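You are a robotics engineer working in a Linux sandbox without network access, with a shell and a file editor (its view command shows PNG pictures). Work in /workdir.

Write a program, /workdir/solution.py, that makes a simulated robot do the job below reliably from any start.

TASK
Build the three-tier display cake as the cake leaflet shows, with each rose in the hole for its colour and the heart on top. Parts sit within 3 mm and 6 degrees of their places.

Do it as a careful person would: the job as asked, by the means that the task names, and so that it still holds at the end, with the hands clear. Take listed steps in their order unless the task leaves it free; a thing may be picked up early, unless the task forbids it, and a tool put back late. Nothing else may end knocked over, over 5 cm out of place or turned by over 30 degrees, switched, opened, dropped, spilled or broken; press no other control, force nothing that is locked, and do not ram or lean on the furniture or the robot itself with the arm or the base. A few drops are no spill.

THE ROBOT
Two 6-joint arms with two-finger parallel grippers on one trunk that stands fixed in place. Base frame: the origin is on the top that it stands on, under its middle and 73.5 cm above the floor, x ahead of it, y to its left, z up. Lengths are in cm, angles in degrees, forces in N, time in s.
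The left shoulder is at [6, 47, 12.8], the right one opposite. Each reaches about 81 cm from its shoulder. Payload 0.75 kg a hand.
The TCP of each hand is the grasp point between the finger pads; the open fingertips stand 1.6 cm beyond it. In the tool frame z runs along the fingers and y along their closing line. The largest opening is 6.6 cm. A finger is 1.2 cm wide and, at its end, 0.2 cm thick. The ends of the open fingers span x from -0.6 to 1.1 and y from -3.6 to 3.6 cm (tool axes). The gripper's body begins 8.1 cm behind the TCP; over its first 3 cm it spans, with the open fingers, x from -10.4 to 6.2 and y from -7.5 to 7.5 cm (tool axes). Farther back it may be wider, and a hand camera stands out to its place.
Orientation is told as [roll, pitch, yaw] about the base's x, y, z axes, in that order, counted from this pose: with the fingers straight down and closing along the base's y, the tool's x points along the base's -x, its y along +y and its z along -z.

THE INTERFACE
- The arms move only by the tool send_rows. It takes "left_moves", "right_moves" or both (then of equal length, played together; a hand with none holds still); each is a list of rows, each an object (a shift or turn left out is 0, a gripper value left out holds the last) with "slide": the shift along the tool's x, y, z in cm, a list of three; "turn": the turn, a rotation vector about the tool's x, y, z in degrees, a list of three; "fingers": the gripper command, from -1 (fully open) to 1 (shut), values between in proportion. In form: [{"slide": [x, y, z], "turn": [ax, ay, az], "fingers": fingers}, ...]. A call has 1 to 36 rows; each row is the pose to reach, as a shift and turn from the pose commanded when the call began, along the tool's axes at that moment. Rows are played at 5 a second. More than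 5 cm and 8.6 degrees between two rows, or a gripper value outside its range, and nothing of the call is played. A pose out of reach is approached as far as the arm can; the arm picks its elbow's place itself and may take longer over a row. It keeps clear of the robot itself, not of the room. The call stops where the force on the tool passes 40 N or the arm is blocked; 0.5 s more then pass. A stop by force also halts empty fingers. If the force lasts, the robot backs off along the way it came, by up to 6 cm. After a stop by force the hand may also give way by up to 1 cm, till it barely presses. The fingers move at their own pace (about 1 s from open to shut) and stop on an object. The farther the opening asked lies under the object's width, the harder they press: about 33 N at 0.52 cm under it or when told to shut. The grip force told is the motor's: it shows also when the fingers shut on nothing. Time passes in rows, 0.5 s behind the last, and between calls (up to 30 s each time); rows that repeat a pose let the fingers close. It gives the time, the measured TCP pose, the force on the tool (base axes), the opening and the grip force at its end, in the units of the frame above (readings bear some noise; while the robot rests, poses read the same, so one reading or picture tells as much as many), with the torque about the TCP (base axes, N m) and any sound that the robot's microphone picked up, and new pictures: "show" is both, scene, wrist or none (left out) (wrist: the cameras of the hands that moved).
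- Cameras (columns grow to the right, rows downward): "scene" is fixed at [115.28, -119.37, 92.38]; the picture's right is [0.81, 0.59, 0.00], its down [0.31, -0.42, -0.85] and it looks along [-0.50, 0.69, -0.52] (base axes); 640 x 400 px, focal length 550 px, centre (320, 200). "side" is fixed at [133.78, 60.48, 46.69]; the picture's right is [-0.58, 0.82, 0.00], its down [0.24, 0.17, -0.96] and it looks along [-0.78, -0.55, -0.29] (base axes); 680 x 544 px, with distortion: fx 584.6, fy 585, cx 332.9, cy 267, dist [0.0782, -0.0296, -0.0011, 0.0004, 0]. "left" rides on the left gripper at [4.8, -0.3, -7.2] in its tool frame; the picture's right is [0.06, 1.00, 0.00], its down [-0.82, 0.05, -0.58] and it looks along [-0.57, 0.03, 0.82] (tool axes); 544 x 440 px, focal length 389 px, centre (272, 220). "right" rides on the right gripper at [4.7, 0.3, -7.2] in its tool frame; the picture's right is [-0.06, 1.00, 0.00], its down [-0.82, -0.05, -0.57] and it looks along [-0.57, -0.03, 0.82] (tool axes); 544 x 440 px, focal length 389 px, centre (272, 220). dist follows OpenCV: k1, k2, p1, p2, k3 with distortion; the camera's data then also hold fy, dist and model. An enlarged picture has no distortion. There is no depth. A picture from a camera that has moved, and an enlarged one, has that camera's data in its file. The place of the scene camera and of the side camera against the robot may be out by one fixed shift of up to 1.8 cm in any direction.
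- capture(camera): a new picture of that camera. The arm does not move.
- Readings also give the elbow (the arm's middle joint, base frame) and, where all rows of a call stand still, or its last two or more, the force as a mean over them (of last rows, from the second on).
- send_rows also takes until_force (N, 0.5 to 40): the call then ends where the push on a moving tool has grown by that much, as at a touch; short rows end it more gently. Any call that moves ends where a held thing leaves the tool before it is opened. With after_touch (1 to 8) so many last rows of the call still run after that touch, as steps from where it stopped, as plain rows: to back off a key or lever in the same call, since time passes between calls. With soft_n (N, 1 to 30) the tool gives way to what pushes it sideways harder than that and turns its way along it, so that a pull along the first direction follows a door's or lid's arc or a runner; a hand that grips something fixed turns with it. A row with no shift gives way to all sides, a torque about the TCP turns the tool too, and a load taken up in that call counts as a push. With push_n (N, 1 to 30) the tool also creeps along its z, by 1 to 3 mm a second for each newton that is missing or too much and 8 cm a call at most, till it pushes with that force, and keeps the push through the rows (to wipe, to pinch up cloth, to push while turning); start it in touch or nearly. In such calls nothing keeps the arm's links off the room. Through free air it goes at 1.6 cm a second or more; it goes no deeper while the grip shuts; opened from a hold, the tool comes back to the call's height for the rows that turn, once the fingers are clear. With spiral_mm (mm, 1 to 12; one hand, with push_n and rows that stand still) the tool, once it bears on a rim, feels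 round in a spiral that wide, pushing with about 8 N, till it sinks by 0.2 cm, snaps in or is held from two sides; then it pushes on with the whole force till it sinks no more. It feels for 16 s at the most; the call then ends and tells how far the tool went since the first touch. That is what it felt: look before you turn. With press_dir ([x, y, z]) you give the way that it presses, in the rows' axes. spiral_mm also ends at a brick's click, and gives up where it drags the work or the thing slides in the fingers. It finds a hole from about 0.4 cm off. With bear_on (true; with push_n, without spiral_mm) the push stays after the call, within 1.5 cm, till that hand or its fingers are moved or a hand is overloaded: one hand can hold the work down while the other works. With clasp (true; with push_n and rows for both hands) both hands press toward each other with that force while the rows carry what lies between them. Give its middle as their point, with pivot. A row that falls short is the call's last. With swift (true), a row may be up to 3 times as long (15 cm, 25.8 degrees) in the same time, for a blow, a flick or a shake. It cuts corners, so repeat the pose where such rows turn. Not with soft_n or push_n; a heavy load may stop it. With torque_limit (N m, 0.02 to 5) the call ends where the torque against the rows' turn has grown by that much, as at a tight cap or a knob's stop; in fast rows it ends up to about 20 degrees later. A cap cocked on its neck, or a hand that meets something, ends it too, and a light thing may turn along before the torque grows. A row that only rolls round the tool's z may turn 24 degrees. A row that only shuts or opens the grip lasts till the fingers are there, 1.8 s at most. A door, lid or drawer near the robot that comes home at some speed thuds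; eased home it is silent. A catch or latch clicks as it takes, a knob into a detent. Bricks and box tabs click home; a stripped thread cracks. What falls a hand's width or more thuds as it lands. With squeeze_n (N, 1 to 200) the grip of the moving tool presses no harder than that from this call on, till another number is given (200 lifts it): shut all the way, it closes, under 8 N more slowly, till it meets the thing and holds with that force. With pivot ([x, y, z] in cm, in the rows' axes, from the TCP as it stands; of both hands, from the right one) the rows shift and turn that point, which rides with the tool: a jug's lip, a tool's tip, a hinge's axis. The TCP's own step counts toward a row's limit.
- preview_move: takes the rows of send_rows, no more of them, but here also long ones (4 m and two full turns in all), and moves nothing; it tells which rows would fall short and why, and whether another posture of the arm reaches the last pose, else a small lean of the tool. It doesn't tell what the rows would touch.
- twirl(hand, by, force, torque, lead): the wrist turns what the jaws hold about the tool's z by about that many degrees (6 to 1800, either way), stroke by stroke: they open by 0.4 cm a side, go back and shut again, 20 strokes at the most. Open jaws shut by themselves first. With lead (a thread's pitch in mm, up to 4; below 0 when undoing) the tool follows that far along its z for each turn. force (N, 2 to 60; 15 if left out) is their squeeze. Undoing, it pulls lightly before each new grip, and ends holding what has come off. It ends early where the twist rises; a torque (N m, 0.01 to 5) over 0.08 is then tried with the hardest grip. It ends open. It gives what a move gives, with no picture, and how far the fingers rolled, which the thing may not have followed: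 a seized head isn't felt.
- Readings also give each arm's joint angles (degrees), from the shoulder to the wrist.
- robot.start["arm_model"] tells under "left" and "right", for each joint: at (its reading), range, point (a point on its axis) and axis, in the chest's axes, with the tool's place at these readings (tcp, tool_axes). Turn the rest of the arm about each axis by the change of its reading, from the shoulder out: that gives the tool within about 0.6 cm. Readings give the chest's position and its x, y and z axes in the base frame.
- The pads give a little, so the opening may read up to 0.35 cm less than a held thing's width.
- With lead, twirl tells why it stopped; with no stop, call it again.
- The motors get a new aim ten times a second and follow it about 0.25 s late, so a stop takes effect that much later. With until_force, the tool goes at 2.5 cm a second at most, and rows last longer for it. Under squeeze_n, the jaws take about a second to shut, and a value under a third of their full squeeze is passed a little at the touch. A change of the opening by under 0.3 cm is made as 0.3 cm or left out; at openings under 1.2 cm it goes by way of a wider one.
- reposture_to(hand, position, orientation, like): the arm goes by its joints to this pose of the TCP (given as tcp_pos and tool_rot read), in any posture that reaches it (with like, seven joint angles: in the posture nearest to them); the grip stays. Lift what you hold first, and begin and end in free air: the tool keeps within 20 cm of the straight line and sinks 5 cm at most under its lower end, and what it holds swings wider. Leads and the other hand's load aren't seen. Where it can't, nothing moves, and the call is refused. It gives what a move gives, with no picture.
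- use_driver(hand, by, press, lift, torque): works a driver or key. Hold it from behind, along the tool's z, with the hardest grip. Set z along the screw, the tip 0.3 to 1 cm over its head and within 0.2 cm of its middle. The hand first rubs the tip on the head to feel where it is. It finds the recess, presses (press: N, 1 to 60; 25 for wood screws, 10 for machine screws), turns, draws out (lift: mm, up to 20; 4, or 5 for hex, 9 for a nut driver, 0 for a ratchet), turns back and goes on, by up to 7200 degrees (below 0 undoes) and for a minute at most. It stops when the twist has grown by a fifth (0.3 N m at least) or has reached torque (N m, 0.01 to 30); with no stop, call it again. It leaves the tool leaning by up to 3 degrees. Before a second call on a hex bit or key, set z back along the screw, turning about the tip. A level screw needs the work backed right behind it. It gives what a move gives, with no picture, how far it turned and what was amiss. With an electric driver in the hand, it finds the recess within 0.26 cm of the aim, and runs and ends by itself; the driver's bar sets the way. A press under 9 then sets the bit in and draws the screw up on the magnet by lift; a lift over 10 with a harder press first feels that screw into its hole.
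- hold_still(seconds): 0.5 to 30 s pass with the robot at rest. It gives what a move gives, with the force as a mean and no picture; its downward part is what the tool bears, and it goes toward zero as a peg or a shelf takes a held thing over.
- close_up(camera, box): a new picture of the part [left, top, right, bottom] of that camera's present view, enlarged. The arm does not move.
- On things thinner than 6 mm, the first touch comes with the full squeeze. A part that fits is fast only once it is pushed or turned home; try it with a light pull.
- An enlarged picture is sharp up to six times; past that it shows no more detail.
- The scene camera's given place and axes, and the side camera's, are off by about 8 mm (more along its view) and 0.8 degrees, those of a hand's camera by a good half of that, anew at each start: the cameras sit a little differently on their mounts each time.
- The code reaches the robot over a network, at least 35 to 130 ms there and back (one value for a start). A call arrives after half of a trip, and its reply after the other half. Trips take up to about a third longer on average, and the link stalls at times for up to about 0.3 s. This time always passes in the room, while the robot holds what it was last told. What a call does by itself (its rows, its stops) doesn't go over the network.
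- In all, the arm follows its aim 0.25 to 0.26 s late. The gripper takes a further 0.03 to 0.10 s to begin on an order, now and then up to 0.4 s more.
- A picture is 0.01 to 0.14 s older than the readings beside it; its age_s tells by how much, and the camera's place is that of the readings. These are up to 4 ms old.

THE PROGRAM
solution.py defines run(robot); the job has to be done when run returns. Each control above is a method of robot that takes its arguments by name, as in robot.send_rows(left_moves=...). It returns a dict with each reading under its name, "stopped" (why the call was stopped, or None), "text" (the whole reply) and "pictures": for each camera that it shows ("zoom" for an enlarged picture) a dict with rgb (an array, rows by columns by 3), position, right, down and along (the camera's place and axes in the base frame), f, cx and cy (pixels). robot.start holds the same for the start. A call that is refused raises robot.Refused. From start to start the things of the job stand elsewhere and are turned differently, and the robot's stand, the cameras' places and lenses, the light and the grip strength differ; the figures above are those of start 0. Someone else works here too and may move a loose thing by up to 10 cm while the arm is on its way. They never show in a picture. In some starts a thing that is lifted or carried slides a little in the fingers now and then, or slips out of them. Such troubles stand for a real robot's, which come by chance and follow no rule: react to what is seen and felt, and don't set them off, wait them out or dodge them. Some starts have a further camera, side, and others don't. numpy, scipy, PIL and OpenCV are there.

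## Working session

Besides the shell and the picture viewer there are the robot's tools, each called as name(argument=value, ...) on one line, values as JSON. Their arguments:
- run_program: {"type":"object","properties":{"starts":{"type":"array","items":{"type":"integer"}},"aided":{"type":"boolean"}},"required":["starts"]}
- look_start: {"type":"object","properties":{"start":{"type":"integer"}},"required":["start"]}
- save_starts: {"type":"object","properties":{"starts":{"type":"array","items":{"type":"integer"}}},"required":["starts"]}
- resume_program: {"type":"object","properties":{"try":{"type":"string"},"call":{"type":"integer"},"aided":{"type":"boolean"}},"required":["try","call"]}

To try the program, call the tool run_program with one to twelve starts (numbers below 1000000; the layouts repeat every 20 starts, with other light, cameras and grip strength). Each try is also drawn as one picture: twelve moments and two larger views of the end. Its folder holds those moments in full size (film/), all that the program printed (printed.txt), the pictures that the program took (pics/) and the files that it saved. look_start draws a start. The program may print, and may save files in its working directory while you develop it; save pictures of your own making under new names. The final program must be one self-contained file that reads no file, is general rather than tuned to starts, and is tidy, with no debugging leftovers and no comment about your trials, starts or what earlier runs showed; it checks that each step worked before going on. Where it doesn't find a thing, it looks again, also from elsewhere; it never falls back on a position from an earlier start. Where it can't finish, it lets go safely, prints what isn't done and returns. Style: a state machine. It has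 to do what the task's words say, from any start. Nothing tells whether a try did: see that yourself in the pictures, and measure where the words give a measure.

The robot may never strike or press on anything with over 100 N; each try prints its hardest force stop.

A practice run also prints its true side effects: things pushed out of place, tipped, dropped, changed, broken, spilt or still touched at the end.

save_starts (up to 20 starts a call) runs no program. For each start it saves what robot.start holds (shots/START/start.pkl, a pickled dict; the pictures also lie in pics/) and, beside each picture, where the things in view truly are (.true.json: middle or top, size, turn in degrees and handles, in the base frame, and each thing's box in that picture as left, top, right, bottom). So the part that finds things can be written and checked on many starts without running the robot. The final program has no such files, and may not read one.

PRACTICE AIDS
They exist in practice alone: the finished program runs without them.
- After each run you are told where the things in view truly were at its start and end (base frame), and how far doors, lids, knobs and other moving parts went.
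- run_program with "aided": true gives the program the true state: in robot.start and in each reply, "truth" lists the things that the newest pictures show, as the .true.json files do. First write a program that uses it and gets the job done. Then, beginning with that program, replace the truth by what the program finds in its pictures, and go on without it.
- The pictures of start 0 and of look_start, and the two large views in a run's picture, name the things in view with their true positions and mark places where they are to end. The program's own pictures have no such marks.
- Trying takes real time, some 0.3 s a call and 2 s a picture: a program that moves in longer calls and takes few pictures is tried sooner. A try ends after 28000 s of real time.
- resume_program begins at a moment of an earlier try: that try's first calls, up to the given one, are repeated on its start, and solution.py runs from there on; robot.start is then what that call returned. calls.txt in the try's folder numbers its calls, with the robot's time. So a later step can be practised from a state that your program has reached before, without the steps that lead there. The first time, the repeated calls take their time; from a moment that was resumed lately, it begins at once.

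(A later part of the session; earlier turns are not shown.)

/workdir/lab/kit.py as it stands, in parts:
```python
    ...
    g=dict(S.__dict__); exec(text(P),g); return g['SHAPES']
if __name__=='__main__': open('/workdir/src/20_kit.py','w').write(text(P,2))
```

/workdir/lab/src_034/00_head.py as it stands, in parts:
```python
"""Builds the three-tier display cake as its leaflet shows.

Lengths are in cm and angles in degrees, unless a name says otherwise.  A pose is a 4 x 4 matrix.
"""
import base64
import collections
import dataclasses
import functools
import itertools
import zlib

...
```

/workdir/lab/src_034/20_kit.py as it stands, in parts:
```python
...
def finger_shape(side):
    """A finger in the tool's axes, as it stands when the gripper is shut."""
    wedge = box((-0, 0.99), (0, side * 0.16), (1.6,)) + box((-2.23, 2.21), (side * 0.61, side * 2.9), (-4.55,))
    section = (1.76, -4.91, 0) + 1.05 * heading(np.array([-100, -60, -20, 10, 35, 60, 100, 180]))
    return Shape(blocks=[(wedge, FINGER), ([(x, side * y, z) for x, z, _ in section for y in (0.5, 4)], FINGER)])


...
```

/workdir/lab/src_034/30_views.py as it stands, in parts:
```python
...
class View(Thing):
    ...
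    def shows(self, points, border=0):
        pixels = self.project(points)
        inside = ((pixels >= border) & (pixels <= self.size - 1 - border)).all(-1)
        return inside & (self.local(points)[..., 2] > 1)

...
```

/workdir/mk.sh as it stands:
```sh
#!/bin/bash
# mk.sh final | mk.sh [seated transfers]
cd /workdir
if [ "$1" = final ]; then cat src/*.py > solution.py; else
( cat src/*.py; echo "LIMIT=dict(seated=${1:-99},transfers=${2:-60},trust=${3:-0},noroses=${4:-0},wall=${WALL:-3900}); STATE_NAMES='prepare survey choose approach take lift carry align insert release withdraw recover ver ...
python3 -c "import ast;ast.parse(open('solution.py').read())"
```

```bash
cd /workdir && cat src/60_arm.py src/62_router.py
```

```text
# ---------------------------------------------------------------------------------------------- the arms

FRICTION_LAG = np.array([0.30, 0.62, 0.40, 0.15, 0.17, 0.30])  # how far each joint trails its aim when it moves
LEAST_STEP = np.array([0.3, 0.4, 0.35, 0.3, 0.3, 0.4])  # a joint that breaks loose jumps about so far
LANDING_SPREAD = np.array([0.12, 0.17, 0.15, 0.12, 0.12, 0.15])
MOST_SAG = np.array([0.6, 1.0, 1.0, 0.8, 0.8, 0.8])  # how far an aim may be corrected; more would lean on something
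SAG_LEARNING = np.array([0.5, 0.55, 0.35, 0.2, 0.4, 0.2])  # the share of a miss that is likely to come again
JOINT_SETS = np.array(list(itertools.product((False, True), repeat=6)))[1:]


class Interrupted(Exception):
    """A move ended early, or what was to be done can't go on as planned."""


class Arm:
    """One arm.  `q` are the joints as read, `aim` the joints as commanded, `hand` is where the tool truly is."""

    def __init__(self, robot, side):
        self.robot, self.side, self.shoulder = robot, side, SHOULDERS[side]
        self.signs = np.array([-1, 1, 1, -1, 1, -1] if side == "left" else [1] * 6)  # of the joints' readings
        self.calibration, self.correction = Calibration(self.shoulder), np.eye(4)
        self.hand, self.held = Thing(np.eye(4)), None
        self.note(robot.start)
        self.mount = inverse(links(self.shoulder, self.q)[2]) @ camera_pose(robot.start["pictures"][side])
        self.extra_sag, self.opening_asked = np.zeros(6), FULL_OPENING
        self.aim, self.aim_known = self.q - self.sag(self.q), False

    def note(self, reply):
        rot = Rotation.from_euler("xyz", reply[self.side + "_tool_rot"], degrees=True).as_matrix() @ FINGERS_DOWN
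        self.q = joints_for(self.shoulder, pose(reply[self.side + "_tcp_pos"], rot))
        self.is_twisted = np.abs(np.delete(reply[self.side + "_joint angles"], 2) * self.signs - self.q).max() > 6
        self.opening = reply[self.side + "_gripper_width"]
        self.hand.at = self.tool_at(self.q)
        return reply

    def believe(self, hand):
        """Takes the hand's present pose and doubt as given, also for the poses near it."""
        self.correction = hand.at @ inverse(self.calibration.links(self.q)[2])
        self.hand.at, self.hand.doubt = hand.at, hand.doubt

    def picture(self):
        return self.robot.capture(camera=self.side)["pictures"][self.side]

    def is_shut(self):
        return self.opening < 0.15

    def is_laden(self):
        return self.held is not None and self.held.kind in TIER_TOP

    def tool_at(self, q):
        return self.correction @ self.calibration.links(q)[2]

    def joints_for(self, tool):
        return self.calibration.joints_for(inverse(self.correction) @ tool)

    def nearest_joints(self, tool, least_bend=13):
        """The joints for a pose of the tool, or for the nearest one that the arm can take."""
        return np.clip(self.calibration.joints_for(inverse(self.correction) @ tool, least_bend), JOINT_LOW - 2, JOINT_HIGH + 1)

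    def reaches(self, tool):
        return length(self.tool_at(self.nearest_joints(tool))[:3, 3] - tool[:3, 3]) < 0.2

    def balls(self, q, opening):
        """Balls that cover the hand (without its fingers) and the forearm at sets of joints."""
        elbow, wrist, tool = self.calibration.links(q)
        along = wrist[..., None, :] + (elbow - wrist)[..., None, :] * np.linspace(0.15, 1, 7)[:, None]
        forearm = np.concatenate([along, np.full(along.shape[:-1] + (1,), 3.8)], -1)
        return np.concatenate([moved_balls(tool, palm_balls(opening)), forearm], -2)

    def fingers(self):
        """The kinds of the two fingers and their poses in the tool's axes."""
        return [(kind, pose([0, side * self.opening / 2, 0])) for kind, side in (("finger+", 1), ("finger-", -1))]

    def bodies(self):
        """The arm as it stands now."""
        upper_arm = np.linspace([*self.shoulder, 5], [*self.calibration.links(self.q)[0], 5], 6)
        return [Cloud(np.vstack([self.balls(self.q, self.opening), upper_arm]))] + [
            Body(kind, self.hand.at @ at) for kind, at in self.fingers()]

    def gaps(self, q, bodies, enough):
        """The least gap of the arm, and of all that it carries, to the bodies at each set of joints."""
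        tools, opening = self.tool_at(q), max(self.opening, self.opening_asked)
        load = [self.held] + [body for body in bodies if body.bearer is self.held] if self.held else []
        balls = [self.balls(q, opening), moved_balls(tools, finger_balls(opening))]
        balls += [moved_balls(tools @ inverse(self.hand.at) @ body.at, body_balls(body.kind)) for body in load]
        return clearance(np.concatenate(balls, -2), [body for body in bodies if body not in load], enough)

    def sag(self, q):
        """How far the joints give under the weight of the arm and its load."""
        upper, fore = np.sin(np.radians([q[1] + ELBOW_BEND, q[1] + q[2]]))
        out, sideways, _ = spin(2, -q[0]) @ links(self.shoulder, q)[2][:3, 2]
        return np.array([0, 0.6 + upper - 0.2 * out, 0.55 + 0.3 * out, -0.55 * sideways * fore, 0.05, 0]) + self.extra_sag

    def guess_aim(self, reply):
        """A stop changes the pose that rows are counted from, for both arms."""
        self.note(reply)
        self.aim, self.aim_known = self.q - self.sag(self.q), False

    def take_known_aim(self, q):
        """Goes to a posture by the joints, which also tells what pose later rows are counted from."""
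        tool = links(self.shoulder, q)[2]
        orientation = Rotation.from_matrix(tool[:3, :3] @ FINGERS_DOWN).as_euler("xyz", degrees=True)
        like = np.insert(q * self.signs, 2, 0)
        self.note(self.robot.reposture_to(hand=self.side, position=tool[:3, 3].tolist(), orientation=orientation.tolist(),
                                          like=like.tolist()))
        self.aim, self.aim_known, self.extra_sag = q, True, np.zeros(6)

    def send(self, aims, pace=1.0, rest=1, **options):
        """Plays joint aims as rows; a pace under 1 makes the rows shorter."""
        rows = []
        for start, end in zip([self.aim] + list(aims), aims):
            tools = links(self.shoulder, np.linspace(start, end, 9))[2]
            way = length(np.diff(tools[:, :3, 3], axis=0)).max() * 8 / 4.2
            swing = length(steps_between(tools[:-1], tools[1:])[:, 3:]).max() * 8 / 8.0
            count = int(max(way, swing, np.abs(end - start).max() / 12) / pace) + 1
            rows += list(np.linspace(start, end, count + 1)[1:])
        rows += [rows[-1]] * rest
        while rows:
            now, rows = rows[:22], rows[22:]
            steps = inverse(links(self.shoulder, self.aim)[2]) @ links(self.shoulder, now)[2]
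            fingers = float(np.clip(1 - 2 * self.opening_asked / FULL_OPENING, -1, 1))
            moves = [{"slide": s[:3, 3].tolist(), "turn": turn_of(s[:3, :3]).tolist(), "fingers": fingers} for s in steps]
            reply = self.note(self.robot.send_rows(**{self.side + "_moves": moves}, **options))
            self.aim = now[-1]
            if reply["stopped"] or self.is_twisted:
                self.aim_known = False
                raise Interrupted(f"the {self.side} arm: {reply['stopped'] or 'it has taken another posture'}")

    def follow(self, path, pace=1.0, in_touch=False):
        """Moves through joint angles, aiming ahead for weight and friction, and learns from where it lands."""
        aims = []
        self.extra_sag *= 1 - min(np.abs(path[-1] - self.q).max() / 60, 0.5)
        for start, end in zip([self.q] + list(path), path):
            moving = np.clip((end - start) / 0.15, -1, 1)
            aims += [q - self.sag(q) + FRICTION_LAG * moving for q in (start, end)]
        self.send(aims, pace)
        if not in_touch:
            self.extra_sag = np.clip(self.extra_sag + SAG_LEARNING * np.abs(moving) * (self.q - end), -MOST_SAG, MOST_SAG)

    def slide(self, shift, pace=0.5, in_touch=False):
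        """Moves the tool straight, without turning it."""
        tools = [raised(self.hand.at, shift * share) for share in np.linspace(0, 1, int(length(shift) / 2.5) + 2)[1:]]
        self.follow(self.nearest_joints(np.array(tools)), pace, in_touch)

    def fine_step(self, goal, point, tolerance):
        """Joints that bring a point of the tool nearest to its goal when as few joints as needed break loose.

        The tolerance is a covariance of the step.  It also returns the present error in units of the tolerance.
        """
        wanted = self.nearest_joints(goal) - self.q
        tools = self.tool_at(self.q + wanted / 2 + np.vstack([np.zeros(6), 0.01 * np.eye(6)])) @ pose(point)
        rates = np.linalg.solve(np.linalg.cholesky(tolerance), steps_between(tools[[0] * 6], tools[1:]).T / 0.01)
        error, options = rates @ wanted, []
        for chosen in JOINT_SETS:
            step = np.linalg.solve((rates * chosen).T @ (rates * chosen) + 0.3 * np.eye(6), (rates * chosen).T @ error + 0.3 * wanted)
            step = np.sign(step) * np.maximum(np.abs(step), LEAST_STEP) * chosen
            options.append((((error - rates @ step) ** 2).sum() + ((rates * chosen * LANDING_SPREAD) ** 2).sum(), step))
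        return self.q + min(options, key=lambda option: option[0])[1], length(error)

    def settle(self, goal, point, tolerance, tries=10):
        """Corrects the tool's pose till it is within the tolerance; returns the error left, in units of it."""
        miss = np.zeros(3)
        for attempt in range(tries + 1):
            q, error = self.fine_step(goal, point, tolerance)
            if error < 1 + 0.1 * attempt or attempt == tries:
                return error
            before, miss = miss, apply(self.tool_at(self.nearest_joints(goal)), point) - apply(self.hand.at, point)
            if attempt > 2 and before @ miss > 0.8 ** 2:
                raise Interrupted(f"something holds the {self.side} hand up")
            self.follow([q], 0.3)

    def press(self, goal, point, tolerance, tries):
        """Like settle, where the tool may touch something: it only insists on the height, and not for long."""
        sag = self.extra_sag.copy()
        for _ in range(tries):
            self.follow([self.fine_step(goal, point, tolerance)[0]], 0.15)
            if (apply(self.hand.at, point) - apply(goal, point))[2] < 0.25:
                break
        self.extra_sag = sag

    def set_fingers(self, opening, **options):
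        self.opening_asked = min(opening, FULL_OPENING)
        self.send([self.aim], rest=6, **options)

# ---------------------------------------------------------------------------------------------- free ways

LIFTS = ((3, 0), (6, 0), (6, 3), (10, 2), (15, 5), (21, 8), (28, 12))  # shifts up and toward the shoulder
FREE_HEIGHT = 35  # over all that is on the table
JOINT_SWEEP = np.array([1, 1, 0.8, 0.4, 0.4, 0.25])  # about how far the hand moves for a degree of each joint
WAYS_OUT = unit([UP] + [heading(angle) + slope * UP for angle in range(0, 360, 45) for slope in (0, 0.6, 1.7)])
TIGHT_GAP, AMPLE_GAP = 1.7, 2.5


def clear_spot(arm, q, bodies):
    """Where an arm is in a tight spot at q: the joints at the end of the straight way that gets it clear soonest.  Else None."""
    if arm.gaps(q[None], bodies, AMPLE_GAP)[0] > TIGHT_GAP:
        return None
    tool = arm.tool_at(q)
    ways = arm.nearest_joints(np.array([[raised(tool, far * way) for far in (0, 0.4, 0.8, 1.3, 2, 3, 4, 5)] for way in WAYS_OUT]))
    gaps = arm.gaps(ways.reshape(-1, 6), bodies, AMPLE_GAP).reshape(len(ways), -1)
    best = (gaps.mean(1) + 3 * gaps.min(1)).argmax()
    return ways[best, gaps[best].argmax()]


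class Router:
    """Finds joint angles that lead an arm to a goal with a margin to the bodies.  Near the ends the margin is less."""

    def __init__(self, arm, goal, bodies, margin):
        self.arm, self.bodies, self.margin, ends = arm, bodies, margin, np.array([arm.q, goal])
        self.ends, self.end_places, self.end_gaps = ends, arm.tool_at(ends)[:, :3, 3], arm.gaps(ends, bodies, margin)

    def is_free(self, start, end):
        arm, q = self.arm, np.linspace(start, end, int(np.abs((end - start) * JOINT_SWEEP).max() / 1.5) + 3)
        tools = arm.tool_at(q)
        if arm.is_laden():
            tilts = angle_between((tools @ arm.held.offset)[:, :3, 2], UP)
            if tilts.max() > max(angle_between(arm.held.axis, UP) + 3, 25):
                return False
        needed = (self.end_gaps - 0.15 + 0.3 * length(tools[:, None, :3, 3] - self.end_places)).min(1)
        return (arm.gaps(q, self.bodies, self.margin) >= np.minimum(needed, self.margin - 0.01)).all()

    def lifted(self, q):
        """Free ways from one of the ends, among them those that lift the tool."""
        tool, inward = self.arm.tool_at(q), -heading(q[0])
        options = self.arm.joints_for(np.array([raised(tool, rise * UP + back * inward) for rise, back in LIFTS]))
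        return [[q]] + [[q, option] for option in options if spare_travel(option) > 0 and self.is_free(q, option)]

    def plain_way(self):
        """The straight way, or else the shortest that leads over what is between; None if there is none."""
        if self.is_free(*self.ends):
            return [self.ends[1]]
        pairs = list(itertools.product(*map(self.lifted, self.ends)))
        ways = [a + b[::-1] for a, b in pairs]
        ways += [a + [(a[-1] + b[-1]) / 2 - [0, up, 0, 0, 0, 0]] + b[::-1] for a, b in pairs for up in (10, 25)]
        ways.sort(key=lambda way: np.abs(np.diff(way, axis=0)).max(1).sum())
        return next((way[1:] for way in ways if all(map(self.is_free, way[::-1], way[-2::-1]))), None)

    def winding_way(self):
        """A way found by growing a tree of random free steps from each end till they meet, or None."""
        arm, trees = self.arm, [self.lifted(q) for q in self.ends]

        def nearest(tree, q):
            return min(tree, key=lambda way: length((way[-1] - q) * JOINT_SWEEP))

        for step in range(600):
            aim = self.ends[0] + RANDOM.random() * (self.ends[1] - self.ends[0])
            aim = np.clip(aim + RANDOM.normal([0, -12, 0, 0, 0, 0], [15, 15, 20, 25, 25, 25]), JOINT_LOW, JOINT_HIGH)
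            way = nearest(trees[step % 2], aim)
            if step % 4 < 2:  # out of a tight spot the hand has to climb without turning
                way = min(trees[step % 2], key=lambda other: abs(arm.tool_at(other[-1])[2, 3] - RANDOM.normal(FREE_HEIGHT, 3)))
                aim = arm.nearest_joints(raised(arm.tool_at(way[-1]), RANDOM.normal(3 * UP, 4)))
            q = way[-1] + (aim - way[-1]) * min(1, RANDOM.uniform(4, 20) / length((aim - way[-1]) * JOINT_SWEEP))
            if arm.is_laden():
                tool = arm.tool_at(q)
                q = arm.nearest_joints(pose(tool[:3, 3], turn_onto((tool @ arm.held.offset)[:3, 2], UP) @ tool[:3, :3]))
            if spare_travel(q) > 0 and self.is_free(way[-1], q):
                trees[step % 2].append(way + [q])
                there, back = (nearest(tree, q) for tree in trees)
                if self.is_free(there[-1], back[-1]):
                    return self.shortened(there + back[::-1])
        return None

    def shortened(self, way):
        kept = [0]
        while kept[-1] < len(way) - 1:
            onward = range(len(way) - 1, kept[-1] + 1, -1)
            kept.append(next((i for i in onward if self.is_free(way[kept[-1]], way[i])), kept[-1] + 1))
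        return [way[i] for i in kept[1:]]
```

```bash
cd /workdir && python3 - <<'E'
import re
p='src/00_head.py'; s=open(p).read()
s=s.replace('''"""Builds the three-tier display cake as its leaflet shows.

Lengths''','''"""Builds the three-tier display cake as its leaflet shows.

The leaflet's order: on the bottom tier three pillars, then the pink and the red roses; the middle tier; three pillars,
then the yellow roses; the top tier; the heart.

A small net labels the pixels of each picture, and models of the kit are fitted to its labels and edges.  That tells where
the parts are, and where the hands truly are (Scene).  The Planner chooses arm, grasp and place for one part at a time, and
the state machine (Builder) carries that out and checks each step in new pictures.

Lengths''')
open(p,'w').write(s)
p='src/20_kit.py'; s=open(p).read()
s=s.replace('box((-0, 0.99)','box((0, 0.99)')
open(p,'w').write(s)
E
./mk.sh final && cp solution.py final_039.py && rm -rf lab/src_039 && cp -r src lab/src_039 && head -12 solution.py && grep -n "open(\|DEV\|LIMIT" solution.py | cut -c1-60 | head; tail -c 200 solution.py; md5sum solution.py
```

```text
"""Builds the three-tier display cake as its leaflet shows.

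The leaflet's order: on the bottom tier three pillars, then the pink and the red roses; the middle tier; three pillars,
then the yellow roses; the top tier; the heart.

A small net labels the pixels of each picture, and models of the kit are fitted to its labels and edges.  That tells where
the parts are, and where the hands truly are (Scene).  The Planner chooses arm, grasp and place for one part at a time, and
the state machine (Builder) carries that out and checks each step in new pictures.

Lengths are in cm and angles in degrees, unless a name says otherwise.  A pose is a 4 x 4 matrix.
"""
import base64
1041:    DEVIATION = np.array([0.9, 0.3, 0.4, 2.6, 1.4, 2.5,
1048:        self.doubt = np.diag(self.DEVIATION ** 2)
1078:        weight, prior = np.ones(len(q)), np.diag(self.D
3357:+4pKHYDEVQVuJ35Xd*ywwH;uDJUdvyme_pb9dDV-gSIz)4aQ6MPtTdT
4rM+`M^7{KtR3RebpB!SS1|Z~Y^VKltfjZMC(wyN}-ANg505SKgkx^%M1zU;N6>yNl~@*{5>h@7?V5I|qlqO#6e|cdsAz
u*tiZHr`i{cY2)-JW|Q=REqCzG_t=9J3o8v-qtt&?b_C}`{`o*<Wnzi81wqdjjf~O-p%9wAsKD-uB<%sxS!tM*}VG3?!*5FYgRd(
""")
b5e64bfd4ddf6678fe37fa24c871af1f  solution.py
```

run_program(starts=[393,394,395,396,397,398,399,402])

```text
start 393: the program ran to its end; ended at 1120 s after 757 calls; force stops 0; side effects: none; picture: runs/039_start393/film.png
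truly, at the start (base frame, cm): bottom tier middle [42.5, -2.5, 4.1], turned 90.0 degrees; pillar middle [57.5, -3.6, 4.5], turned 23.0 degrees; pillar middle [46.4, -21.7, 4.5], turned 145.0 degrees; pillar middle [62.1, -23.3, 2.2], turned -90.0 degrees; pillar middle [41.9, -50.6, 1.0], turned -84.0 degrees; pillar middle [60.5, -33.0, 4.5], turned 39.0 degrees; red rose middle [38.8, -23.9, 2.6], turned 161.0 degrees; red rose middle [52.2, -28.7, 3.0], turned -144.0 degrees; middle tier middle [38.5, 18.3, 4.9], turned 80.0 degrees; red rose middle [58.7, 9.3, 3.0], turned 65.0 degrees; pink rose middle [33.0, -25.3, 3.0], turned 148.0 degrees; pink rose middle [61.7, -1.9, 3.0], turned 168.0 degrees; pillar middle [51.5, -19.1, 4.5], turned 28.0 degrees; pink rose middle [63.2, -10.7, 3.0], turned -70.0 degrees; yellow rose middle [41.8, -19.0, 3.0], turned 122.0 degrees; yellow rose middle [57.9, -9.3, 3.0], turned -98.0 degrees
truly, at the end (base frame, cm): bottom tier middle [42.5, -2.5, 4.1], turned 90.0 degrees; pillar middle [39.7, -2.5, 17.6], turned 10.0 degrees; pillar middle [37.9, -2.5, 8.5], turned 157.0 degrees; pillar middle [44.0, -5.0, 17.6], turned 140.0 degrees; pillar middle [44.0, 0.0, 17.6], turned 36.0 degrees; pillar middle [44.8, 1.5, 8.5], turned 103.0 degrees; red rose middle [46.4, -9.1, 7.2], turned -127.0 degrees; red rose middle [34.9, -2.5, 7.2], turned -76.0 degrees; middle tier middle [42.6, -2.5, 14.7], turned -150.0 degrees; red rose middle [46.3, 4.1, 7.2], turned 44.0 degrees; pink rose middle [38.7, -9.1, 7.2], turned 114.0 degrees; pink rose middle [38.7, 4.1, 7.2], turned 144.0 degrees; pillar middle [44.8, -6.5, 8.5], turned 36.0 degrees; pink rose middle [50.1, -2.5, 7.2], turned -31.0 degrees; yellow rose middle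 [46.9, -2.4, 16.3], turned 136.0 degrees; yellow rose middle [40.4, -6.2, 16.3], turned -71.0 degrees
Not found: nothing
The left arm takes a heart to a better spot.
The right arm takes a pillar to the cake.
The pillar sits in its place.
The right arm takes a pillar to the cake.
The pillar sits in its place.
The right arm takes a pillar to the cake.
The pillar sits in its place.
The right arm takes a pink rose to the cake.
The pink rose sits in its place.
The right arm takes a pink rose to the cake.
The pink rose sits in its place.
The left arm takes a red rose to the cake.
The red rose sits in its place.
The right arm takes a red rose to the cake.
The red rose sits in its place.
The right arm takes a red rose to the cake.
The red rose sits in its place.
The right arm takes a pink rose to the cake.
The pink rose sits in its place.
The left arm takes a middle tier to the cake.
The left arm takes a middle tier to the cake.
The middle tier sits in its place.
The right arm takes a pillar to the cake.
The pillar sits in its place.
The right arm takes a pillar to the cake.
The pillar sits in its place.
The right arm takes a pillar to the cake.
The pillar sits in its place.
The right arm takes a yellow rose to the cake.
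The yellow rose sits in its place.
The left arm takes a yellow rose to the cake.
The yellow rose sits in its place.
The right arm takes a yellow rose to the cake.
The yellow rose sits in its place.
The left arm takes a top tier to the cake.
The top tier sits in its place.
The left arm takes a heart to the cake.
The heart sits in its place.
The cake is built.

start 394: the program ran to its end; ended at 1223 s after 807 calls; force stops 0; side effects: none; picture: runs/039_start394/film.png
truly, at the start (base frame, cm): bottom tier middle [47.5, 2.5, 4.1], turned 90.0 degrees; pillar middle [33.5, -23.2, 1.4], turned 109.0 degrees; pillar middle [65.9, -4.8, 4.5], turned 61.0 degrees; pillar middle [54.3, -35.4, 4.5], turned 166.0 degrees; pillar middle [37.6, -16.7, 4.5], turned 73.0 degrees; pillar middle [64.0, -15.8, 4.5], turned 151.0 degrees; red rose middle [38.0, -12.6, 3.0], turned -105.0 degrees; red rose middle [54.9, -14.6, 3.0], turned 80.0 degrees; middle tier middle [43.5, 22.5, 4.9], turned 90.0 degrees; red rose middle [61.2, 32.7, 3.0], turned 120.0 degrees; pink rose middle [49.4, -14.7, 3.0], turned -72.0 degrees; pink rose middle [64.8, -21.2, 3.0], turned 30.0 degrees; pillar middle [45.5, -19.7, 4.1], turned -38.0 degrees; pink rose middle [63.5, 6.6, 3.0], turned 117.0 degrees; yellow rose middle [29.1, -31.2, 1.8], turned 33.0 degrees; yellow rose middle [50.4, -31.3, 2.3], turned -73.0 degrees
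truly, at the end (base frame, cm): bottom tier middle [47.5, 2.5, 4.1], turned 90.0 degrees; pillar middle [44.6, 2.5, 17.6], turned -97.0 degrees; pillar middle [49.8, -1.5, 8.5], turned 62.0 degrees; pillar middle [42.9, 2.5, 8.5], turned -83.0 degrees; pillar middle [49.8, 6.5, 8.5], turned 84.0 degrees; pillar middle [48.9, 0.0, 17.6], turned -162.0 degrees; red rose middle [51.3, -4.1, 7.2], turned -101.0 degrees; red rose middle [39.9, 2.5, 7.2], turned 34.0 degrees; middle tier middle [47.4, 2.5, 14.7], turned -150.0 degrees; red rose middle [51.3, 9.0, 7.2], turned -24.0 degrees; pink rose middle [55.1, 2.5, 7.2], turned -102.0 degrees; pink rose middle [43.7, -4.1, 7.2], turned 71.0 degrees; pillar middle [48.9, 5.0, 17.6], turned 29.0 degrees; pink rose middle [43.7, 9.0, 7.2], turned 78.0 degrees; yellow rose middle [45.3, 6.4, 16.3], turned -19.0 degrees; yellow rose middle [45.3, -1.2, 16.3], turned -91.0 degrees
Not found: nothing
The right arm takes a yellow rose to a better spot.
The right arm takes a yellow rose to a better spot.
The left arm takes a heart to a better spot.
The left arm takes a heart to a better spot.
The right arm takes a pillar to the cake.
The pillar sits in its place.
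The right arm takes a pillar to the cake.
The pillar sits in its place.
The right arm takes a pillar to the cake.
The pillar sits in its place.
The right arm takes a pink rose to the cake.
The pink rose sits in its place.
The right arm takes a red rose to the cake.
The red rose sits in its place.
The left arm takes a red rose to the cake.
The red rose doesn't go in.
The red rose sits in its place.
The right arm takes a red rose to the cake.
The red rose sits in its place.
The right arm takes a pink rose to the cake.
The pink rose sits in its place.
The left arm takes a pink rose to the cake.
The pink rose sits in its place.
The left arm takes a middle tier to the cake.
The middle tier sits in its place.
The right arm takes a pillar to the cake.
The pillar sits in its place.
The right arm takes a pillar to the cake.
The pillar sits in its place.
The right arm takes a pillar to the cake.
The pillar sits in its place.
The left arm takes a yellow rose to the cake.
The yellow rose sits in its place.
The right arm takes a yellow rose to the cake.
The yellow rose sits in its place.
The right arm takes a yellow rose to the cake.
The yellow rose sits in its place.
The left arm takes a top tier to the cake.
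The top tier sits in its place.
The left arm takes a heart to the cake.
The heart sits in its place.
The cake is built.

start 395: the program ran to its end; ended at 1051 s after 707 calls; force stops 0; side effects: none; picture: runs/039_start395/film.png
truly, at the start (base frame, cm): bottom tier middle [53.3, -4.6, 4.1], turned -50.0 degrees; pillar middle [33.6, -9.9, 4.5], turned 141.0 degrees; pillar middle [31.6, -29.2, 3.3], turned 171.0 degrees; pillar middle [33.7, -20.3, 4.5], turned 67.0 degrees; pillar middle [30.1, -36.5, 1.4], turned 137.0 degrees; pillar middle [48.5, -37.8, 4.5], turned -71.0 degrees; red rose middle [54.2, -40.4, 1.8], turned -44.0 degrees; red rose middle [62.3, -30.9, 3.0], turned 104.0 degrees; middle tier middle [40.2, 18.0, 4.9], turned 90.0 degrees; red rose middle [64.0, 33.0, 3.0], turned -111.0 degrees; pink rose middle [63.1, -25.9, 3.0], turned 18.0 degrees; pink rose middle [63.0, -38.8, 3.0], turned -80.0 degrees; pillar middle [34.7, -3.5, 4.5], turned 51.0 degrees; pink rose middle [61.6, 28.0, 3.0], turned -130.0 degrees; yellow rose middle [46.8, -32.8, 2.3], turned -92.0 degrees; yellow rose middle [52.8, -34.9, 3.0], turned 14.0 degrees
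truly, at the end (base frame, cm): bottom tier middle [53.3, -4.6, 4.1], turned -50.0 degrees; pillar middle [49.0, -3.0, 8.5], turned 126.0 degrees; pillar middle [53.9, -7.5, 17.6], turned -150.0 degrees; pillar middle [56.9, -1.6, 8.5], turned 3.0 degrees; pillar middle [50.7, -3.7, 17.6], turned -119.0 degrees; pillar middle [54.2, -9.1, 8.5], turned 10.0 degrees; red rose middle [46.2, -2.1, 7.2], turned -127.0 degrees; red rose middle [54.7, -12.1, 7.2], turned 125.0 degrees; middle tier middle [53.4, -4.6, 14.7], turned 70.0 degrees; red rose middle [59.2, 0.3, 7.2], turned -100.0 degrees; pink rose middle [47.5, -9.5, 7.2], turned 48.0 degrees; pink rose middle [60.5, -7.2, 7.2], turned -62.0 degrees; pillar middle [55.6, -2.8, 17.6], turned 69.0 degrees; pink rose middle [51.9, 2.9, 7.2], turned -158.0 degrees; yellow rose middle [50.1, -7.4, 16.3], turned 166.0 degrees; yellow rose middle [57.5, -6.2, 16.3], turned 26.0 degrees
Not found: nothing
The right arm takes a pillar to the cake.
The pillar sits in its place.
The right arm takes a pillar to the cake.
The pillar sits in its place.
The right arm takes a pillar to the cake.
The pillar sits in its place.
The left arm takes a red rose to the cake.
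The red rose sits in its place.
The right arm takes a pink rose to the cake.
The pink rose sits in its place.
The left arm takes a pink rose to the cake.
The pink rose sits in its place.
The right arm takes a red rose to the cake.
The red rose sits in its place.
The right arm takes a red rose to the cake.
The red rose sits in its place.
The right arm takes a pink rose to the cake.
The pink rose sits in its place.
The left arm takes a middle tier to the cake.
The middle tier sits in its place.
The left arm takes a pillar to the cake.
The pillar sits in its place.
The right arm takes a pillar to the cake.
The pillar sits in its place.
The right arm takes a pillar to the cake.
The pillar sits in its place.
The right arm takes a yellow rose to the cake.
The yellow rose sits in its place.
The right arm takes a yellow rose to the cake.
The yellow rose sits in its place.
The left arm takes a yellow rose to the cake.
The yellow rose sits in its place.
The left arm takes a top tier to the cake.
The top tier sits in its place.
The left arm takes a heart to the cake.
The heart sits in its place.
The cake is built.

start 396: the program ran to its end; ended at 1177 s after 811 calls; force stops 0; side effects: none; picture: runs/039_start396/film.png
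truly, at the start (base frame, cm): bottom tier middle [47.5, 2.5, 4.1], turned 90.0 degrees; pillar middle [45.3, -35.3, 4.5], turned -35.0 degrees; pillar middle [64.7, -20.0, 4.5], turned 126.0 degrees; pillar middle [44.0, -30.9, 4.5], turned 84.0 degrees; pillar middle [37.2, -36.4, 3.3], turned 119.0 degrees; pillar middle [61.2, -13.9, 4.5], turned -92.0 degrees; red rose middle [41.7, -13.6, 3.0], turned 126.0 degrees; red rose middle [37.9, -22.7, 3.0], turned 149.0 degrees; middle tier middle [43.5, 22.5, 4.9], turned 90.0 degrees; red rose middle [50.3, 40.3, 3.0], turned 90.0 degrees; pink rose middle [68.9, -32.5, 3.0], turned -79.0 degrees; pink rose middle [65.0, 7.3, 3.0], turned 60.0 degrees; pillar middle [37.9, -10.5, 4.5], turned -175.0 degrees; pink rose middle [68.1, 29.8, 3.0], turned -117.0 degrees; yellow rose middle [36.4, -30.8, 3.0], turned 24.0 degrees; yellow rose middle [45.0, -11.4, 3.0], turned 52.0 degrees
truly, at the end (base frame, cm): bottom tier middle [47.5, 2.5, 4.1], turned 90.0 degrees; pillar middle [44.7, 2.5, 17.6], turned -85.0 degrees; pillar middle [49.9, -1.5, 8.5], turned 156.0 degrees; pillar middle [43.0, 2.5, 8.5], turned -160.0 degrees; pillar middle [49.0, 5.0, 17.6], turned 117.0 degrees; pillar middle [49.9, 6.5, 8.5], turned -56.0 degrees; red rose middle [51.3, -4.1, 7.2], turned -60.0 degrees; red rose middle [40.0, 2.5, 7.2], turned -159.0 degrees; middle tier middle [47.6, 2.5, 14.7], turned -150.0 degrees; red rose middle [51.4, 9.0, 7.2], turned 105.0 degrees; pink rose middle [43.7, -4.1, 7.2], turned -19.0 degrees; pink rose middle [55.1, 2.5, 7.2], turned 36.0 degrees; pillar middle [49.1, 0.0, 17.6], turned -173.0 degrees; pink rose middle [43.7, 9.1, 7.2], turned -169.0 degrees; yellow rose middle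 [45.4, -1.3, 16.3], turned 115.0 degrees; yellow rose middle [52.0, 2.5, 16.3], turned -37.0 degrees
Not found: nothing
The right arm takes a red rose to a better spot.
The left arm takes a heart to a better spot.
In state lift: the left arm: stopped in row 7 (left hand): the held thing left the tool; the commanded pose is now the measured one
The heart has to be found anew.
Not found: nothing
The left arm takes a heart to a better spot.
The right arm takes a pillar to the cake.
The pillar sits in its place.
The right arm takes a pillar to the cake.
The pillar sits in its place.
The right arm takes a pillar to the cake.
The pillar sits in its place.
The left arm takes a pink rose to the cake.
The pink rose sits in its place.
The right arm takes a red rose to the cake.
The red rose sits in its place.
The right arm takes a red rose to the cake.
The red rose sits in its place.
The left arm takes a red rose to the cake.
The red rose sits in its place.
The right arm takes a pink rose to the cake.
The pink rose sits in its place.
The left arm takes a pink rose to the cake.
The pink rose sits in its place.
The left arm takes a middle tier to the cake.
The middle tier sits in its place.
The right arm takes a pillar to the cake.
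The pillar sits in its place.
The right arm takes a pillar to the cake.
The pillar sits in its place.
The right arm takes a pillar to the cake.
The pillar sits in its place.
The right arm takes a yellow rose to the cake.
The yellow rose sits in its place.
The right arm takes a yellow rose to the cake.
The yellow rose sits in its place.
The left arm takes a yellow rose to the cake.
The yellow rose sits in its place.
The left arm takes a top tier to the cake.
The top tier sits in its place.
The left arm takes a heart to the cake.
The heart sits in its place.
The cake is built.

start 397: the program ran to its end; ended at 1059 s after 736 calls; force stops 0; side effects: none; picture: runs/039_start397/film.png
truly, at the start (base frame, cm): bottom tier middle [47.5, 2.5, 4.1], turned 90.0 degrees; pillar middle [51.1, -23.8, 4.5], turned -19.0 degrees; pillar middle [50.5, -41.7, 1.0], turned -179.0 degrees; pillar middle [65.6, -3.4, 4.5], turned 146.0 degrees; pillar middle [36.6, -29.0, 4.5], turned 20.0 degrees; pillar middle [36.5, -23.9, 4.5], turned -10.0 degrees; red rose middle [58.3, -34.4, 3.0], turned 77.0 degrees; red rose middle [65.6, -35.4, 3.0], turned 4.0 degrees; middle tier middle [43.5, 22.5, 4.9], turned 90.0 degrees; red rose middle [67.8, 32.8, 3.0], turned -34.0 degrees; pink rose middle [37.6, -14.5, 3.0], turned -28.0 degrees; pink rose middle [50.7, -15.0, 2.3], turned -84.0 degrees; pillar middle [56.0, -24.5, 4.5], turned 48.0 degrees; pink rose middle [45.5, 39.3, 3.0], turned -172.0 degrees; yellow rose middle [69.5, 3.4, 1.8], turned -104.0 degrees; yellow rose middle [47.2, -13.4, 3.0], turned -43.0 degrees
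truly, at the end (base frame, cm): bottom tier middle [47.5, 2.5, 4.1], turned 90.0 degrees; pillar middle [49.8, 6.5, 8.5], turned 50.0 degrees; pillar middle [48.9, 5.1, 17.6], turned -55.0 degrees; pillar middle [44.6, 2.6, 17.6], turned 173.0 degrees; pillar middle [48.9, 0.0, 17.6], turned 25.0 degrees; pillar middle [42.9, 2.5, 8.5], turned -98.0 degrees; red rose middle [39.9, 2.5, 7.2], turned -170.0 degrees; red rose middle [51.3, -4.1, 7.2], turned 51.0 degrees; middle tier middle [47.5, 2.6, 14.7], turned -150.0 degrees; red rose middle [51.4, 9.1, 7.2], turned -77.0 degrees; pink rose middle [55.1, 2.5, 7.2], turned 20.0 degrees; pink rose middle [43.7, -4.1, 7.2], turned -124.0 degrees; pillar middle [49.8, -1.5, 8.5], turned 106.0 degrees; pink rose middle [43.7, 9.1, 7.2], turned -146.0 degrees; yellow rose middle [45.3, -1.2, 16.3], turned -70.0 degrees; yellow rose middle [51.9, 2.6, 16.3], turned 0.0 degrees
Not found: nothing
The right arm takes a pillar to the cake.
The pillar sits in its place.
The right arm takes a pillar to the cake.
The pillar sits in its place.
The right arm takes a pillar to the cake.
The pillar doesn't go in.
The pillar sits in its place.
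The left arm takes a pink rose to the cake.
The pink rose sits in its place.
The right arm takes a red rose to the cake.
The red rose sits in its place.
The right arm takes a red rose to the cake.
The red rose sits in its place.
The left arm takes a red rose to the cake.
The red rose sits in its place.
The right arm takes a pink rose to the cake.
The pink rose sits in its place.
The left arm takes a pink rose to the cake.
The left arm takes a pink rose to the cake.
The pink rose sits in its place.
The left arm takes a middle tier to the cake.
The middle tier sits in its place.
The right arm takes a pillar to the cake.
The pillar sits in its place.
The right arm takes a pillar to the cake.
The pillar sits in its place.
The right arm takes a pillar to the cake.
The pillar sits in its place.
The right arm takes a yellow rose to the cake.
The yellow rose sits in its place.
The left arm takes a yellow rose to the cake.
The yellow rose sits in its place.
The left arm takes a yellow rose to the cake.
The left arm takes a yellow rose to the cake.
The yellow rose sits in its place.
The left arm takes a top tier to the cake.
The top tier sits in its place.
The left arm takes a heart to the cake.
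The heart sits in its place.
The cake is built.

start 398: the program ran to its end; ended at 1111 s after 754 calls; force stops 0; side effects: none; picture: runs/039_start398/film.png
truly, at the start (base frame, cm): bottom tier middle [42.5, -2.5, 4.1], turned 90.0 degrees; pillar middle [61.5, -33.6, 4.5], turned -149.0 degrees; pillar middle [62.8, -28.6, 4.5], turned 168.0 degrees; pillar middle [60.1, -1.9, 4.5], turned -93.0 degrees; pillar middle [31.6, -19.5, 4.5], turned 96.0 degrees; pillar middle [59.7, -23.5, 4.5], turned 119.0 degrees; red rose middle [52.0, -25.6, 2.9], turned 170.0 degrees; red rose middle [59.6, -15.9, 3.0], turned 101.0 degrees; middle tier middle [39.8, 18.0, 4.9], turned -162.0 degrees; red rose middle [64.5, 22.8, 1.8], turned 0.0 degrees; pink rose middle [42.8, -18.9, 3.0], turned -18.0 degrees; pink rose middle [47.7, -19.6, 3.0], turned -1.0 degrees; pillar middle [34.6, -40.1, 4.5], turned 90.0 degrees; pink rose middle [60.7, 28.6, 3.0], turned -75.0 degrees; yellow rose middle [63.9, -6.7, 3.0], turned 92.0 degrees; yellow rose middle [52.3, -18.6, 3.0], turned -64.0 degrees
truly, at the end (base frame, cm): bottom tier middle [42.5, -2.5, 4.1], turned 90.0 degrees; pillar middle [44.9, -6.5, 8.5], turned -98.0 degrees; pillar middle [37.9, -2.5, 8.5], turned -150.0 degrees; pillar middle [39.7, -2.6, 17.6], turned -83.0 degrees; pillar middle [44.9, 1.5, 8.5], turned 69.0 degrees; pillar middle [44.1, -5.1, 17.6], turned 149.0 degrees; red rose middle [46.4, -9.1, 7.2], turned 146.0 degrees; red rose middle [34.9, -2.5, 7.2], turned 135.0 degrees; middle tier middle [42.6, -2.5, 14.7], turned -29.0 degrees; red rose middle [46.3, 4.1, 7.2], turned -90.0 degrees; pink rose middle [50.1, -2.5, 7.2], turned 95.0 degrees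; pink rose middle [38.8, -9.1, 7.2], turned -5.0 degrees; pillar middle [44.0, 0.0, 17.6], turned -120.0 degrees; pink rose middle [38.8, 4.1, 7.2], turned -126.0 degrees; yellow rose middle [47.0, -2.4, 16.3], turned 130.0 degrees; yellow rose middle [40.5, -6.4, 16.3], turned -65.0 degrees
Not found: nothing
The right arm takes a red rose to a better spot.
The right arm takes a pillar to the cake.
The pillar sits in its place.
The right arm takes a pillar to the cake.
The pillar sits in its place.
The right arm takes a pillar to the cake.
The pillar sits in its place.
The right arm takes a pink rose to the cake.
The right arm takes a pink rose to the cake.
The pink rose sits in its place.
The left arm takes a red rose to the cake.
The red rose sits in its place.
The right arm takes a red rose to the cake.
The red rose sits in its place.
The right arm takes a red rose to the cake.
The red rose sits in its place.
The left arm takes a pink rose to the cake.
The pink rose sits in its place.
The right arm takes a pink rose to the cake.
The pink rose sits in its place.
The left arm takes a middle tier to the cake.
The middle tier sits in its place.
The right arm takes a pillar to the cake.
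The pillar sits in its place.
The right arm takes a pillar to the cake.
The pillar sits in its place.
The right arm takes a pillar to the cake.
The pillar sits in its place.
The right arm takes a yellow rose to the cake.
The yellow rose sits in its place.
The left arm takes a yellow rose to the cake.
The yellow rose sits in its place.
The right arm takes a yellow rose to the cake.
The yellow rose sits in its place.
The left arm takes a top tier to the cake.
The top tier sits in its place.
The left arm takes a heart to the cake.
The heart sits in its place.
The cake is built.

start 399: the program ran to its end; ended at 1146 s after 791 calls; force stops 0; side effects: none; picture: runs/039_start399/film.png
truly, at the start (base frame, cm): bottom tier middle [42.5, -2.5, 4.1], turned 90.0 degrees; pillar middle [35.9, -19.3, 4.5], turned -149.0 degrees; pillar middle [50.3, -28.4, 4.5], turned -64.0 degrees; pillar middle [58.5, -17.5, 4.5], turned -57.0 degrees; pillar middle [49.2, -19.9, 4.5], turned -102.0 degrees; pillar middle [43.6, -16.8, 4.5], turned -52.0 degrees; red rose middle [47.1, -43.0, 1.8], turned 0.0 degrees; red rose middle [32.7, -37.7, 3.0], turned 42.0 degrees; middle tier middle [38.5, 17.5, 4.9], turned 90.0 degrees; red rose middle [60.2, 11.1, 3.0], turned 108.0 degrees; pink rose middle [62.1, -13.4, 3.0], turned 97.0 degrees; pink rose middle [45.9, -24.4, 3.0], turned -173.0 degrees; pillar middle [59.8, -23.8, 4.5], turned -49.0 degrees; pink rose middle [53.3, 15.6, 3.0], turned -118.0 degrees; yellow rose middle [59.7, -37.8, 3.0], turned -44.0 degrees; yellow rose middle [53.7, -39.6, 3.0], turned 1.0 degrees
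truly, at the end (base frame, cm): bottom tier middle [42.5, -2.5, 4.1], turned 90.0 degrees; pillar middle [44.0, -5.0, 17.6], turned -148.0 degrees; pillar middle [44.9, 1.5, 8.5], turned -38.0 degrees; pillar middle [38.0, -2.5, 8.5], turned -45.0 degrees; pillar middle [39.7, -2.5, 17.6], turned -82.0 degrees; pillar middle [44.1, 0.0, 17.6], turned -45.0 degrees; red rose middle [46.3, -9.1, 7.2], turned 106.0 degrees; red rose middle [34.9, -2.5, 7.2], turned 100.0 degrees; middle tier middle [42.6, -2.5, 14.7], turned 90.0 degrees; red rose middle [46.3, 4.0, 7.2], turned 75.0 degrees; pink rose middle [50.1, -2.5, 7.2], turned -144.0 degrees; pink rose middle [38.7, -9.1, 7.2], turned -151.0 degrees; pillar middle [44.9, -6.5, 8.5], turned -15.0 degrees; pink rose middle [38.8, 4.0, 7.2], turned -146.0 degrees; yellow rose middle [40.4, -6.3, 16.3], turned 14.0 degrees; yellow rose middle [46.9, -2.5, 16.3], turned -26.0 degrees
Not found: nothing
The right arm takes a red rose to a better spot.
The right arm takes a red rose to a better spot.
The left arm takes a heart to a better spot.
The left arm takes a heart to a better spot.
The right arm takes a pillar to the cake.
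The pillar sits in its place.
The right arm takes a pillar to the cake.
The pillar sits in its place.
The right arm takes a pillar to the cake.
The pillar sits in its place.
The right arm takes a pink rose to the cake.
The pink rose doesn't go in.
The pink rose sits in its place.
The left arm takes a red rose to the cake.
The red rose sits in its place.
The right arm takes a red rose to the cake.
The red rose sits in its place.
The left arm takes a pink rose to the cake.
The pink rose sits in its place.
The right arm takes a red rose to the cake.
The red rose sits in its place.
The right arm takes a pink rose to the cake.
The pink rose sits in its place.
The left arm takes a middle tier to the cake.
The middle tier sits in its place.
The right arm takes a pillar to the cake.
The pillar sits in its place.
The right arm takes a pillar to the cake.
The pillar sits in its place.
The right arm takes a pillar to the cake.
The pillar sits in its place.
The right arm takes a yellow rose to the cake.
The yellow rose sits in its place.
The left arm takes a yellow rose to the cake.
The yellow rose sits in its place.
The right arm takes a yellow rose to the cake.
The yellow rose sits in its place.
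The left arm takes a top tier to the cake.
The top tier sits in its place.
The left arm takes a heart to the cake.
The heart sits in its place.
The cake is built.

start 402: the program ran to its end; ended at 1750 s after 1013 calls; force stops 0; side effects: none; picture: runs/039_start402/film.png
truly, at the start (base frame, cm): bottom tier middle [53.5, 2.1, 4.1], turned 96.0 degrees; pillar middle [50.9, -27.3, 4.5], turned -156.0 degrees; pillar middle [36.9, -21.6, 4.5], turned 95.0 degrees; pillar middle [60.0, -33.4, 4.5], turned 9.0 degrees; pillar middle [36.5, -27.4, 4.5], turned -94.0 degrees; pillar middle [66.8, -19.0, 4.5], turned 37.0 degrees; red rose middle [69.2, -25.2, 1.7], turned 165.0 degrees; red rose middle [51.2, -22.0, 3.0], turned 118.0 degrees; middle tier middle [43.5, 22.5, 4.9], turned 90.0 degrees; red rose middle [69.5, 27.7, 1.8], turned -133.0 degrees; pink rose middle [68.0, -1.0, 3.0], turned 73.0 degrees; pink rose middle [43.8, -22.9, 2.6], turned -142.0 degrees; pillar middle [39.1, -36.1, 3.3], turned -5.0 degrees; pink rose middle [53.3, 21.0, 3.0], turned 63.0 degrees; yellow rose middle [56.9, -29.8, 2.3], turned 89.0 degrees; yellow rose middle [51.8, -13.3, 3.0], turned -114.0 degrees
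truly, at the end (base frame, cm): bottom tier middle [53.5, 2.1, 4.1], turned 96.0 degrees; pillar middle [48.9, 1.7, 8.5], turned -121.0 degrees; pillar middle [56.2, -1.6, 8.5], turned -1.0 degrees; pillar middle [55.4, 6.3, 8.5], turned 29.0 degrees; pillar middle [55.2, -0.2, 17.6], turned -48.0 degrees; pillar middle [50.7, 1.9, 17.6], turned 59.0 degrees; red rose middle [45.9, 1.3, 7.2], turned 161.0 degrees; red rose middle [58.0, -4.1, 7.2], turned -150.0 degrees; middle tier middle [53.5, 2.1, 14.7], turned 95.0 degrees; red rose middle [56.6, 9.0, 7.2], turned -168.0 degrees; pink rose middle [50.4, -4.9, 7.2], turned 130.0 degrees; pink rose middle [49.1, 8.2, 7.2], turned -59.0 degrees; pillar middle [54.7, 4.8, 17.6], turned -77.0 degrees; pink rose middle [61.1, 2.8, 7.2], turned 161.0 degrees; yellow rose middle [51.7, -1.9, 16.3], turned -167.0 degrees; yellow rose middle [50.9, 5.7, 16.3], turned 29.0 degrees
Not found: nothing
The right arm takes a pink rose to a better spot.
The right arm takes a yellow rose to a better spot.
The right arm takes a pink rose to a better spot.
The right arm takes a yellow rose to a better spot.
The right arm takes a yellow rose to a better spot.
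The right arm takes a yellow rose to a better spot.
The left arm takes a yellow rose to a better spot.
The left arm takes a yellow rose to a better spot.
The left arm takes a yellow rose to a better spot.
The right arm takes a pillar to the cake.
The pillar sits in its place.
The right arm takes a pillar to the cake.
The pillar sits in its place.
The right arm takes a pillar to the cake.
The pillar sits in its place.
The left arm takes a pink rose to the cake.
The pink rose sits in its place.
The right arm takes a pink rose to the cake.
The pink rose sits in its place.
The right arm takes a red rose to the cake.
The red rose sits in its place.
The left arm takes a red rose to the cake.
The red rose sits in its place.
The right arm takes a red rose to the cake.
The red rose sits in its place.
The right arm takes a pink rose to the cake.
The pink rose sits in its place.
The left arm takes a middle tier to the cake.
The middle tier sits in its place.
The left arm takes a yellow rose to a better spot.
The left arm takes a yellow rose to a better spot.
The left arm takes a heart to a better spot.
The right arm takes a pillar to the cake.
The pillar sits in its place.
The right arm takes a pillar to the cake.
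The pillar sits in its place.
The right arm takes a pillar to the cake.
The pillar sits in its place.
The right arm takes a yellow rose to the cake.
The yellow rose sits in its place.
The left arm takes a yellow rose to the cake.
The yellow rose sits in its place.
The left arm takes a yellow rose to a better spot.
The left arm takes a yellow rose to a better spot.
The left arm takes a yellow rose to the cake.
The yellow rose sits in its place.
The left arm takes a top tier to the cake.
The top tier sits in its place.
The left arm takes a heart to the cake.
The heart sits in its place.
The cake is built.
```

```bash
cd /workdir && cat lab/ends.py | head -30; python3 lab/ends.py 039_start393 039_start394 039_start395 039_start396 && cp v/a.png v/e1.png && python3 lab/ends.py 039_start397 039_start398 039_start399 039_start402 && cp v/a.png v/e2.png
```

```text
import sys,glob,os
from PIL import Image,ImageDraw
runs=sys.argv[1:]
W,H=400,330
im=Image.new('RGB',(W*len(runs),H*3))
for i,r in enumerate(runs):
    fs=sorted(glob.glob(f'/workdir/runs/{r}/pics/*.png'),key=lambda f:int(os.path.basename(f).split('_')[0]))
    for j,k in enumerate(('zoom','left','right')):
        f=[f for f in fs if k in f][-1]
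        p=Image.open(f).convert('RGB')
        w,h=p.size
        s=min(W/w,H/h)
        p=p.resize((int(w*s),int(h*s)),Image.LANCZOS)
        im.paste(p,(W*i,H*j))
    ImageDraw.Draw(im).text((W*i+3,3),r,fill=(255,255,0))
im.save('/workdir/v/a.png')
```

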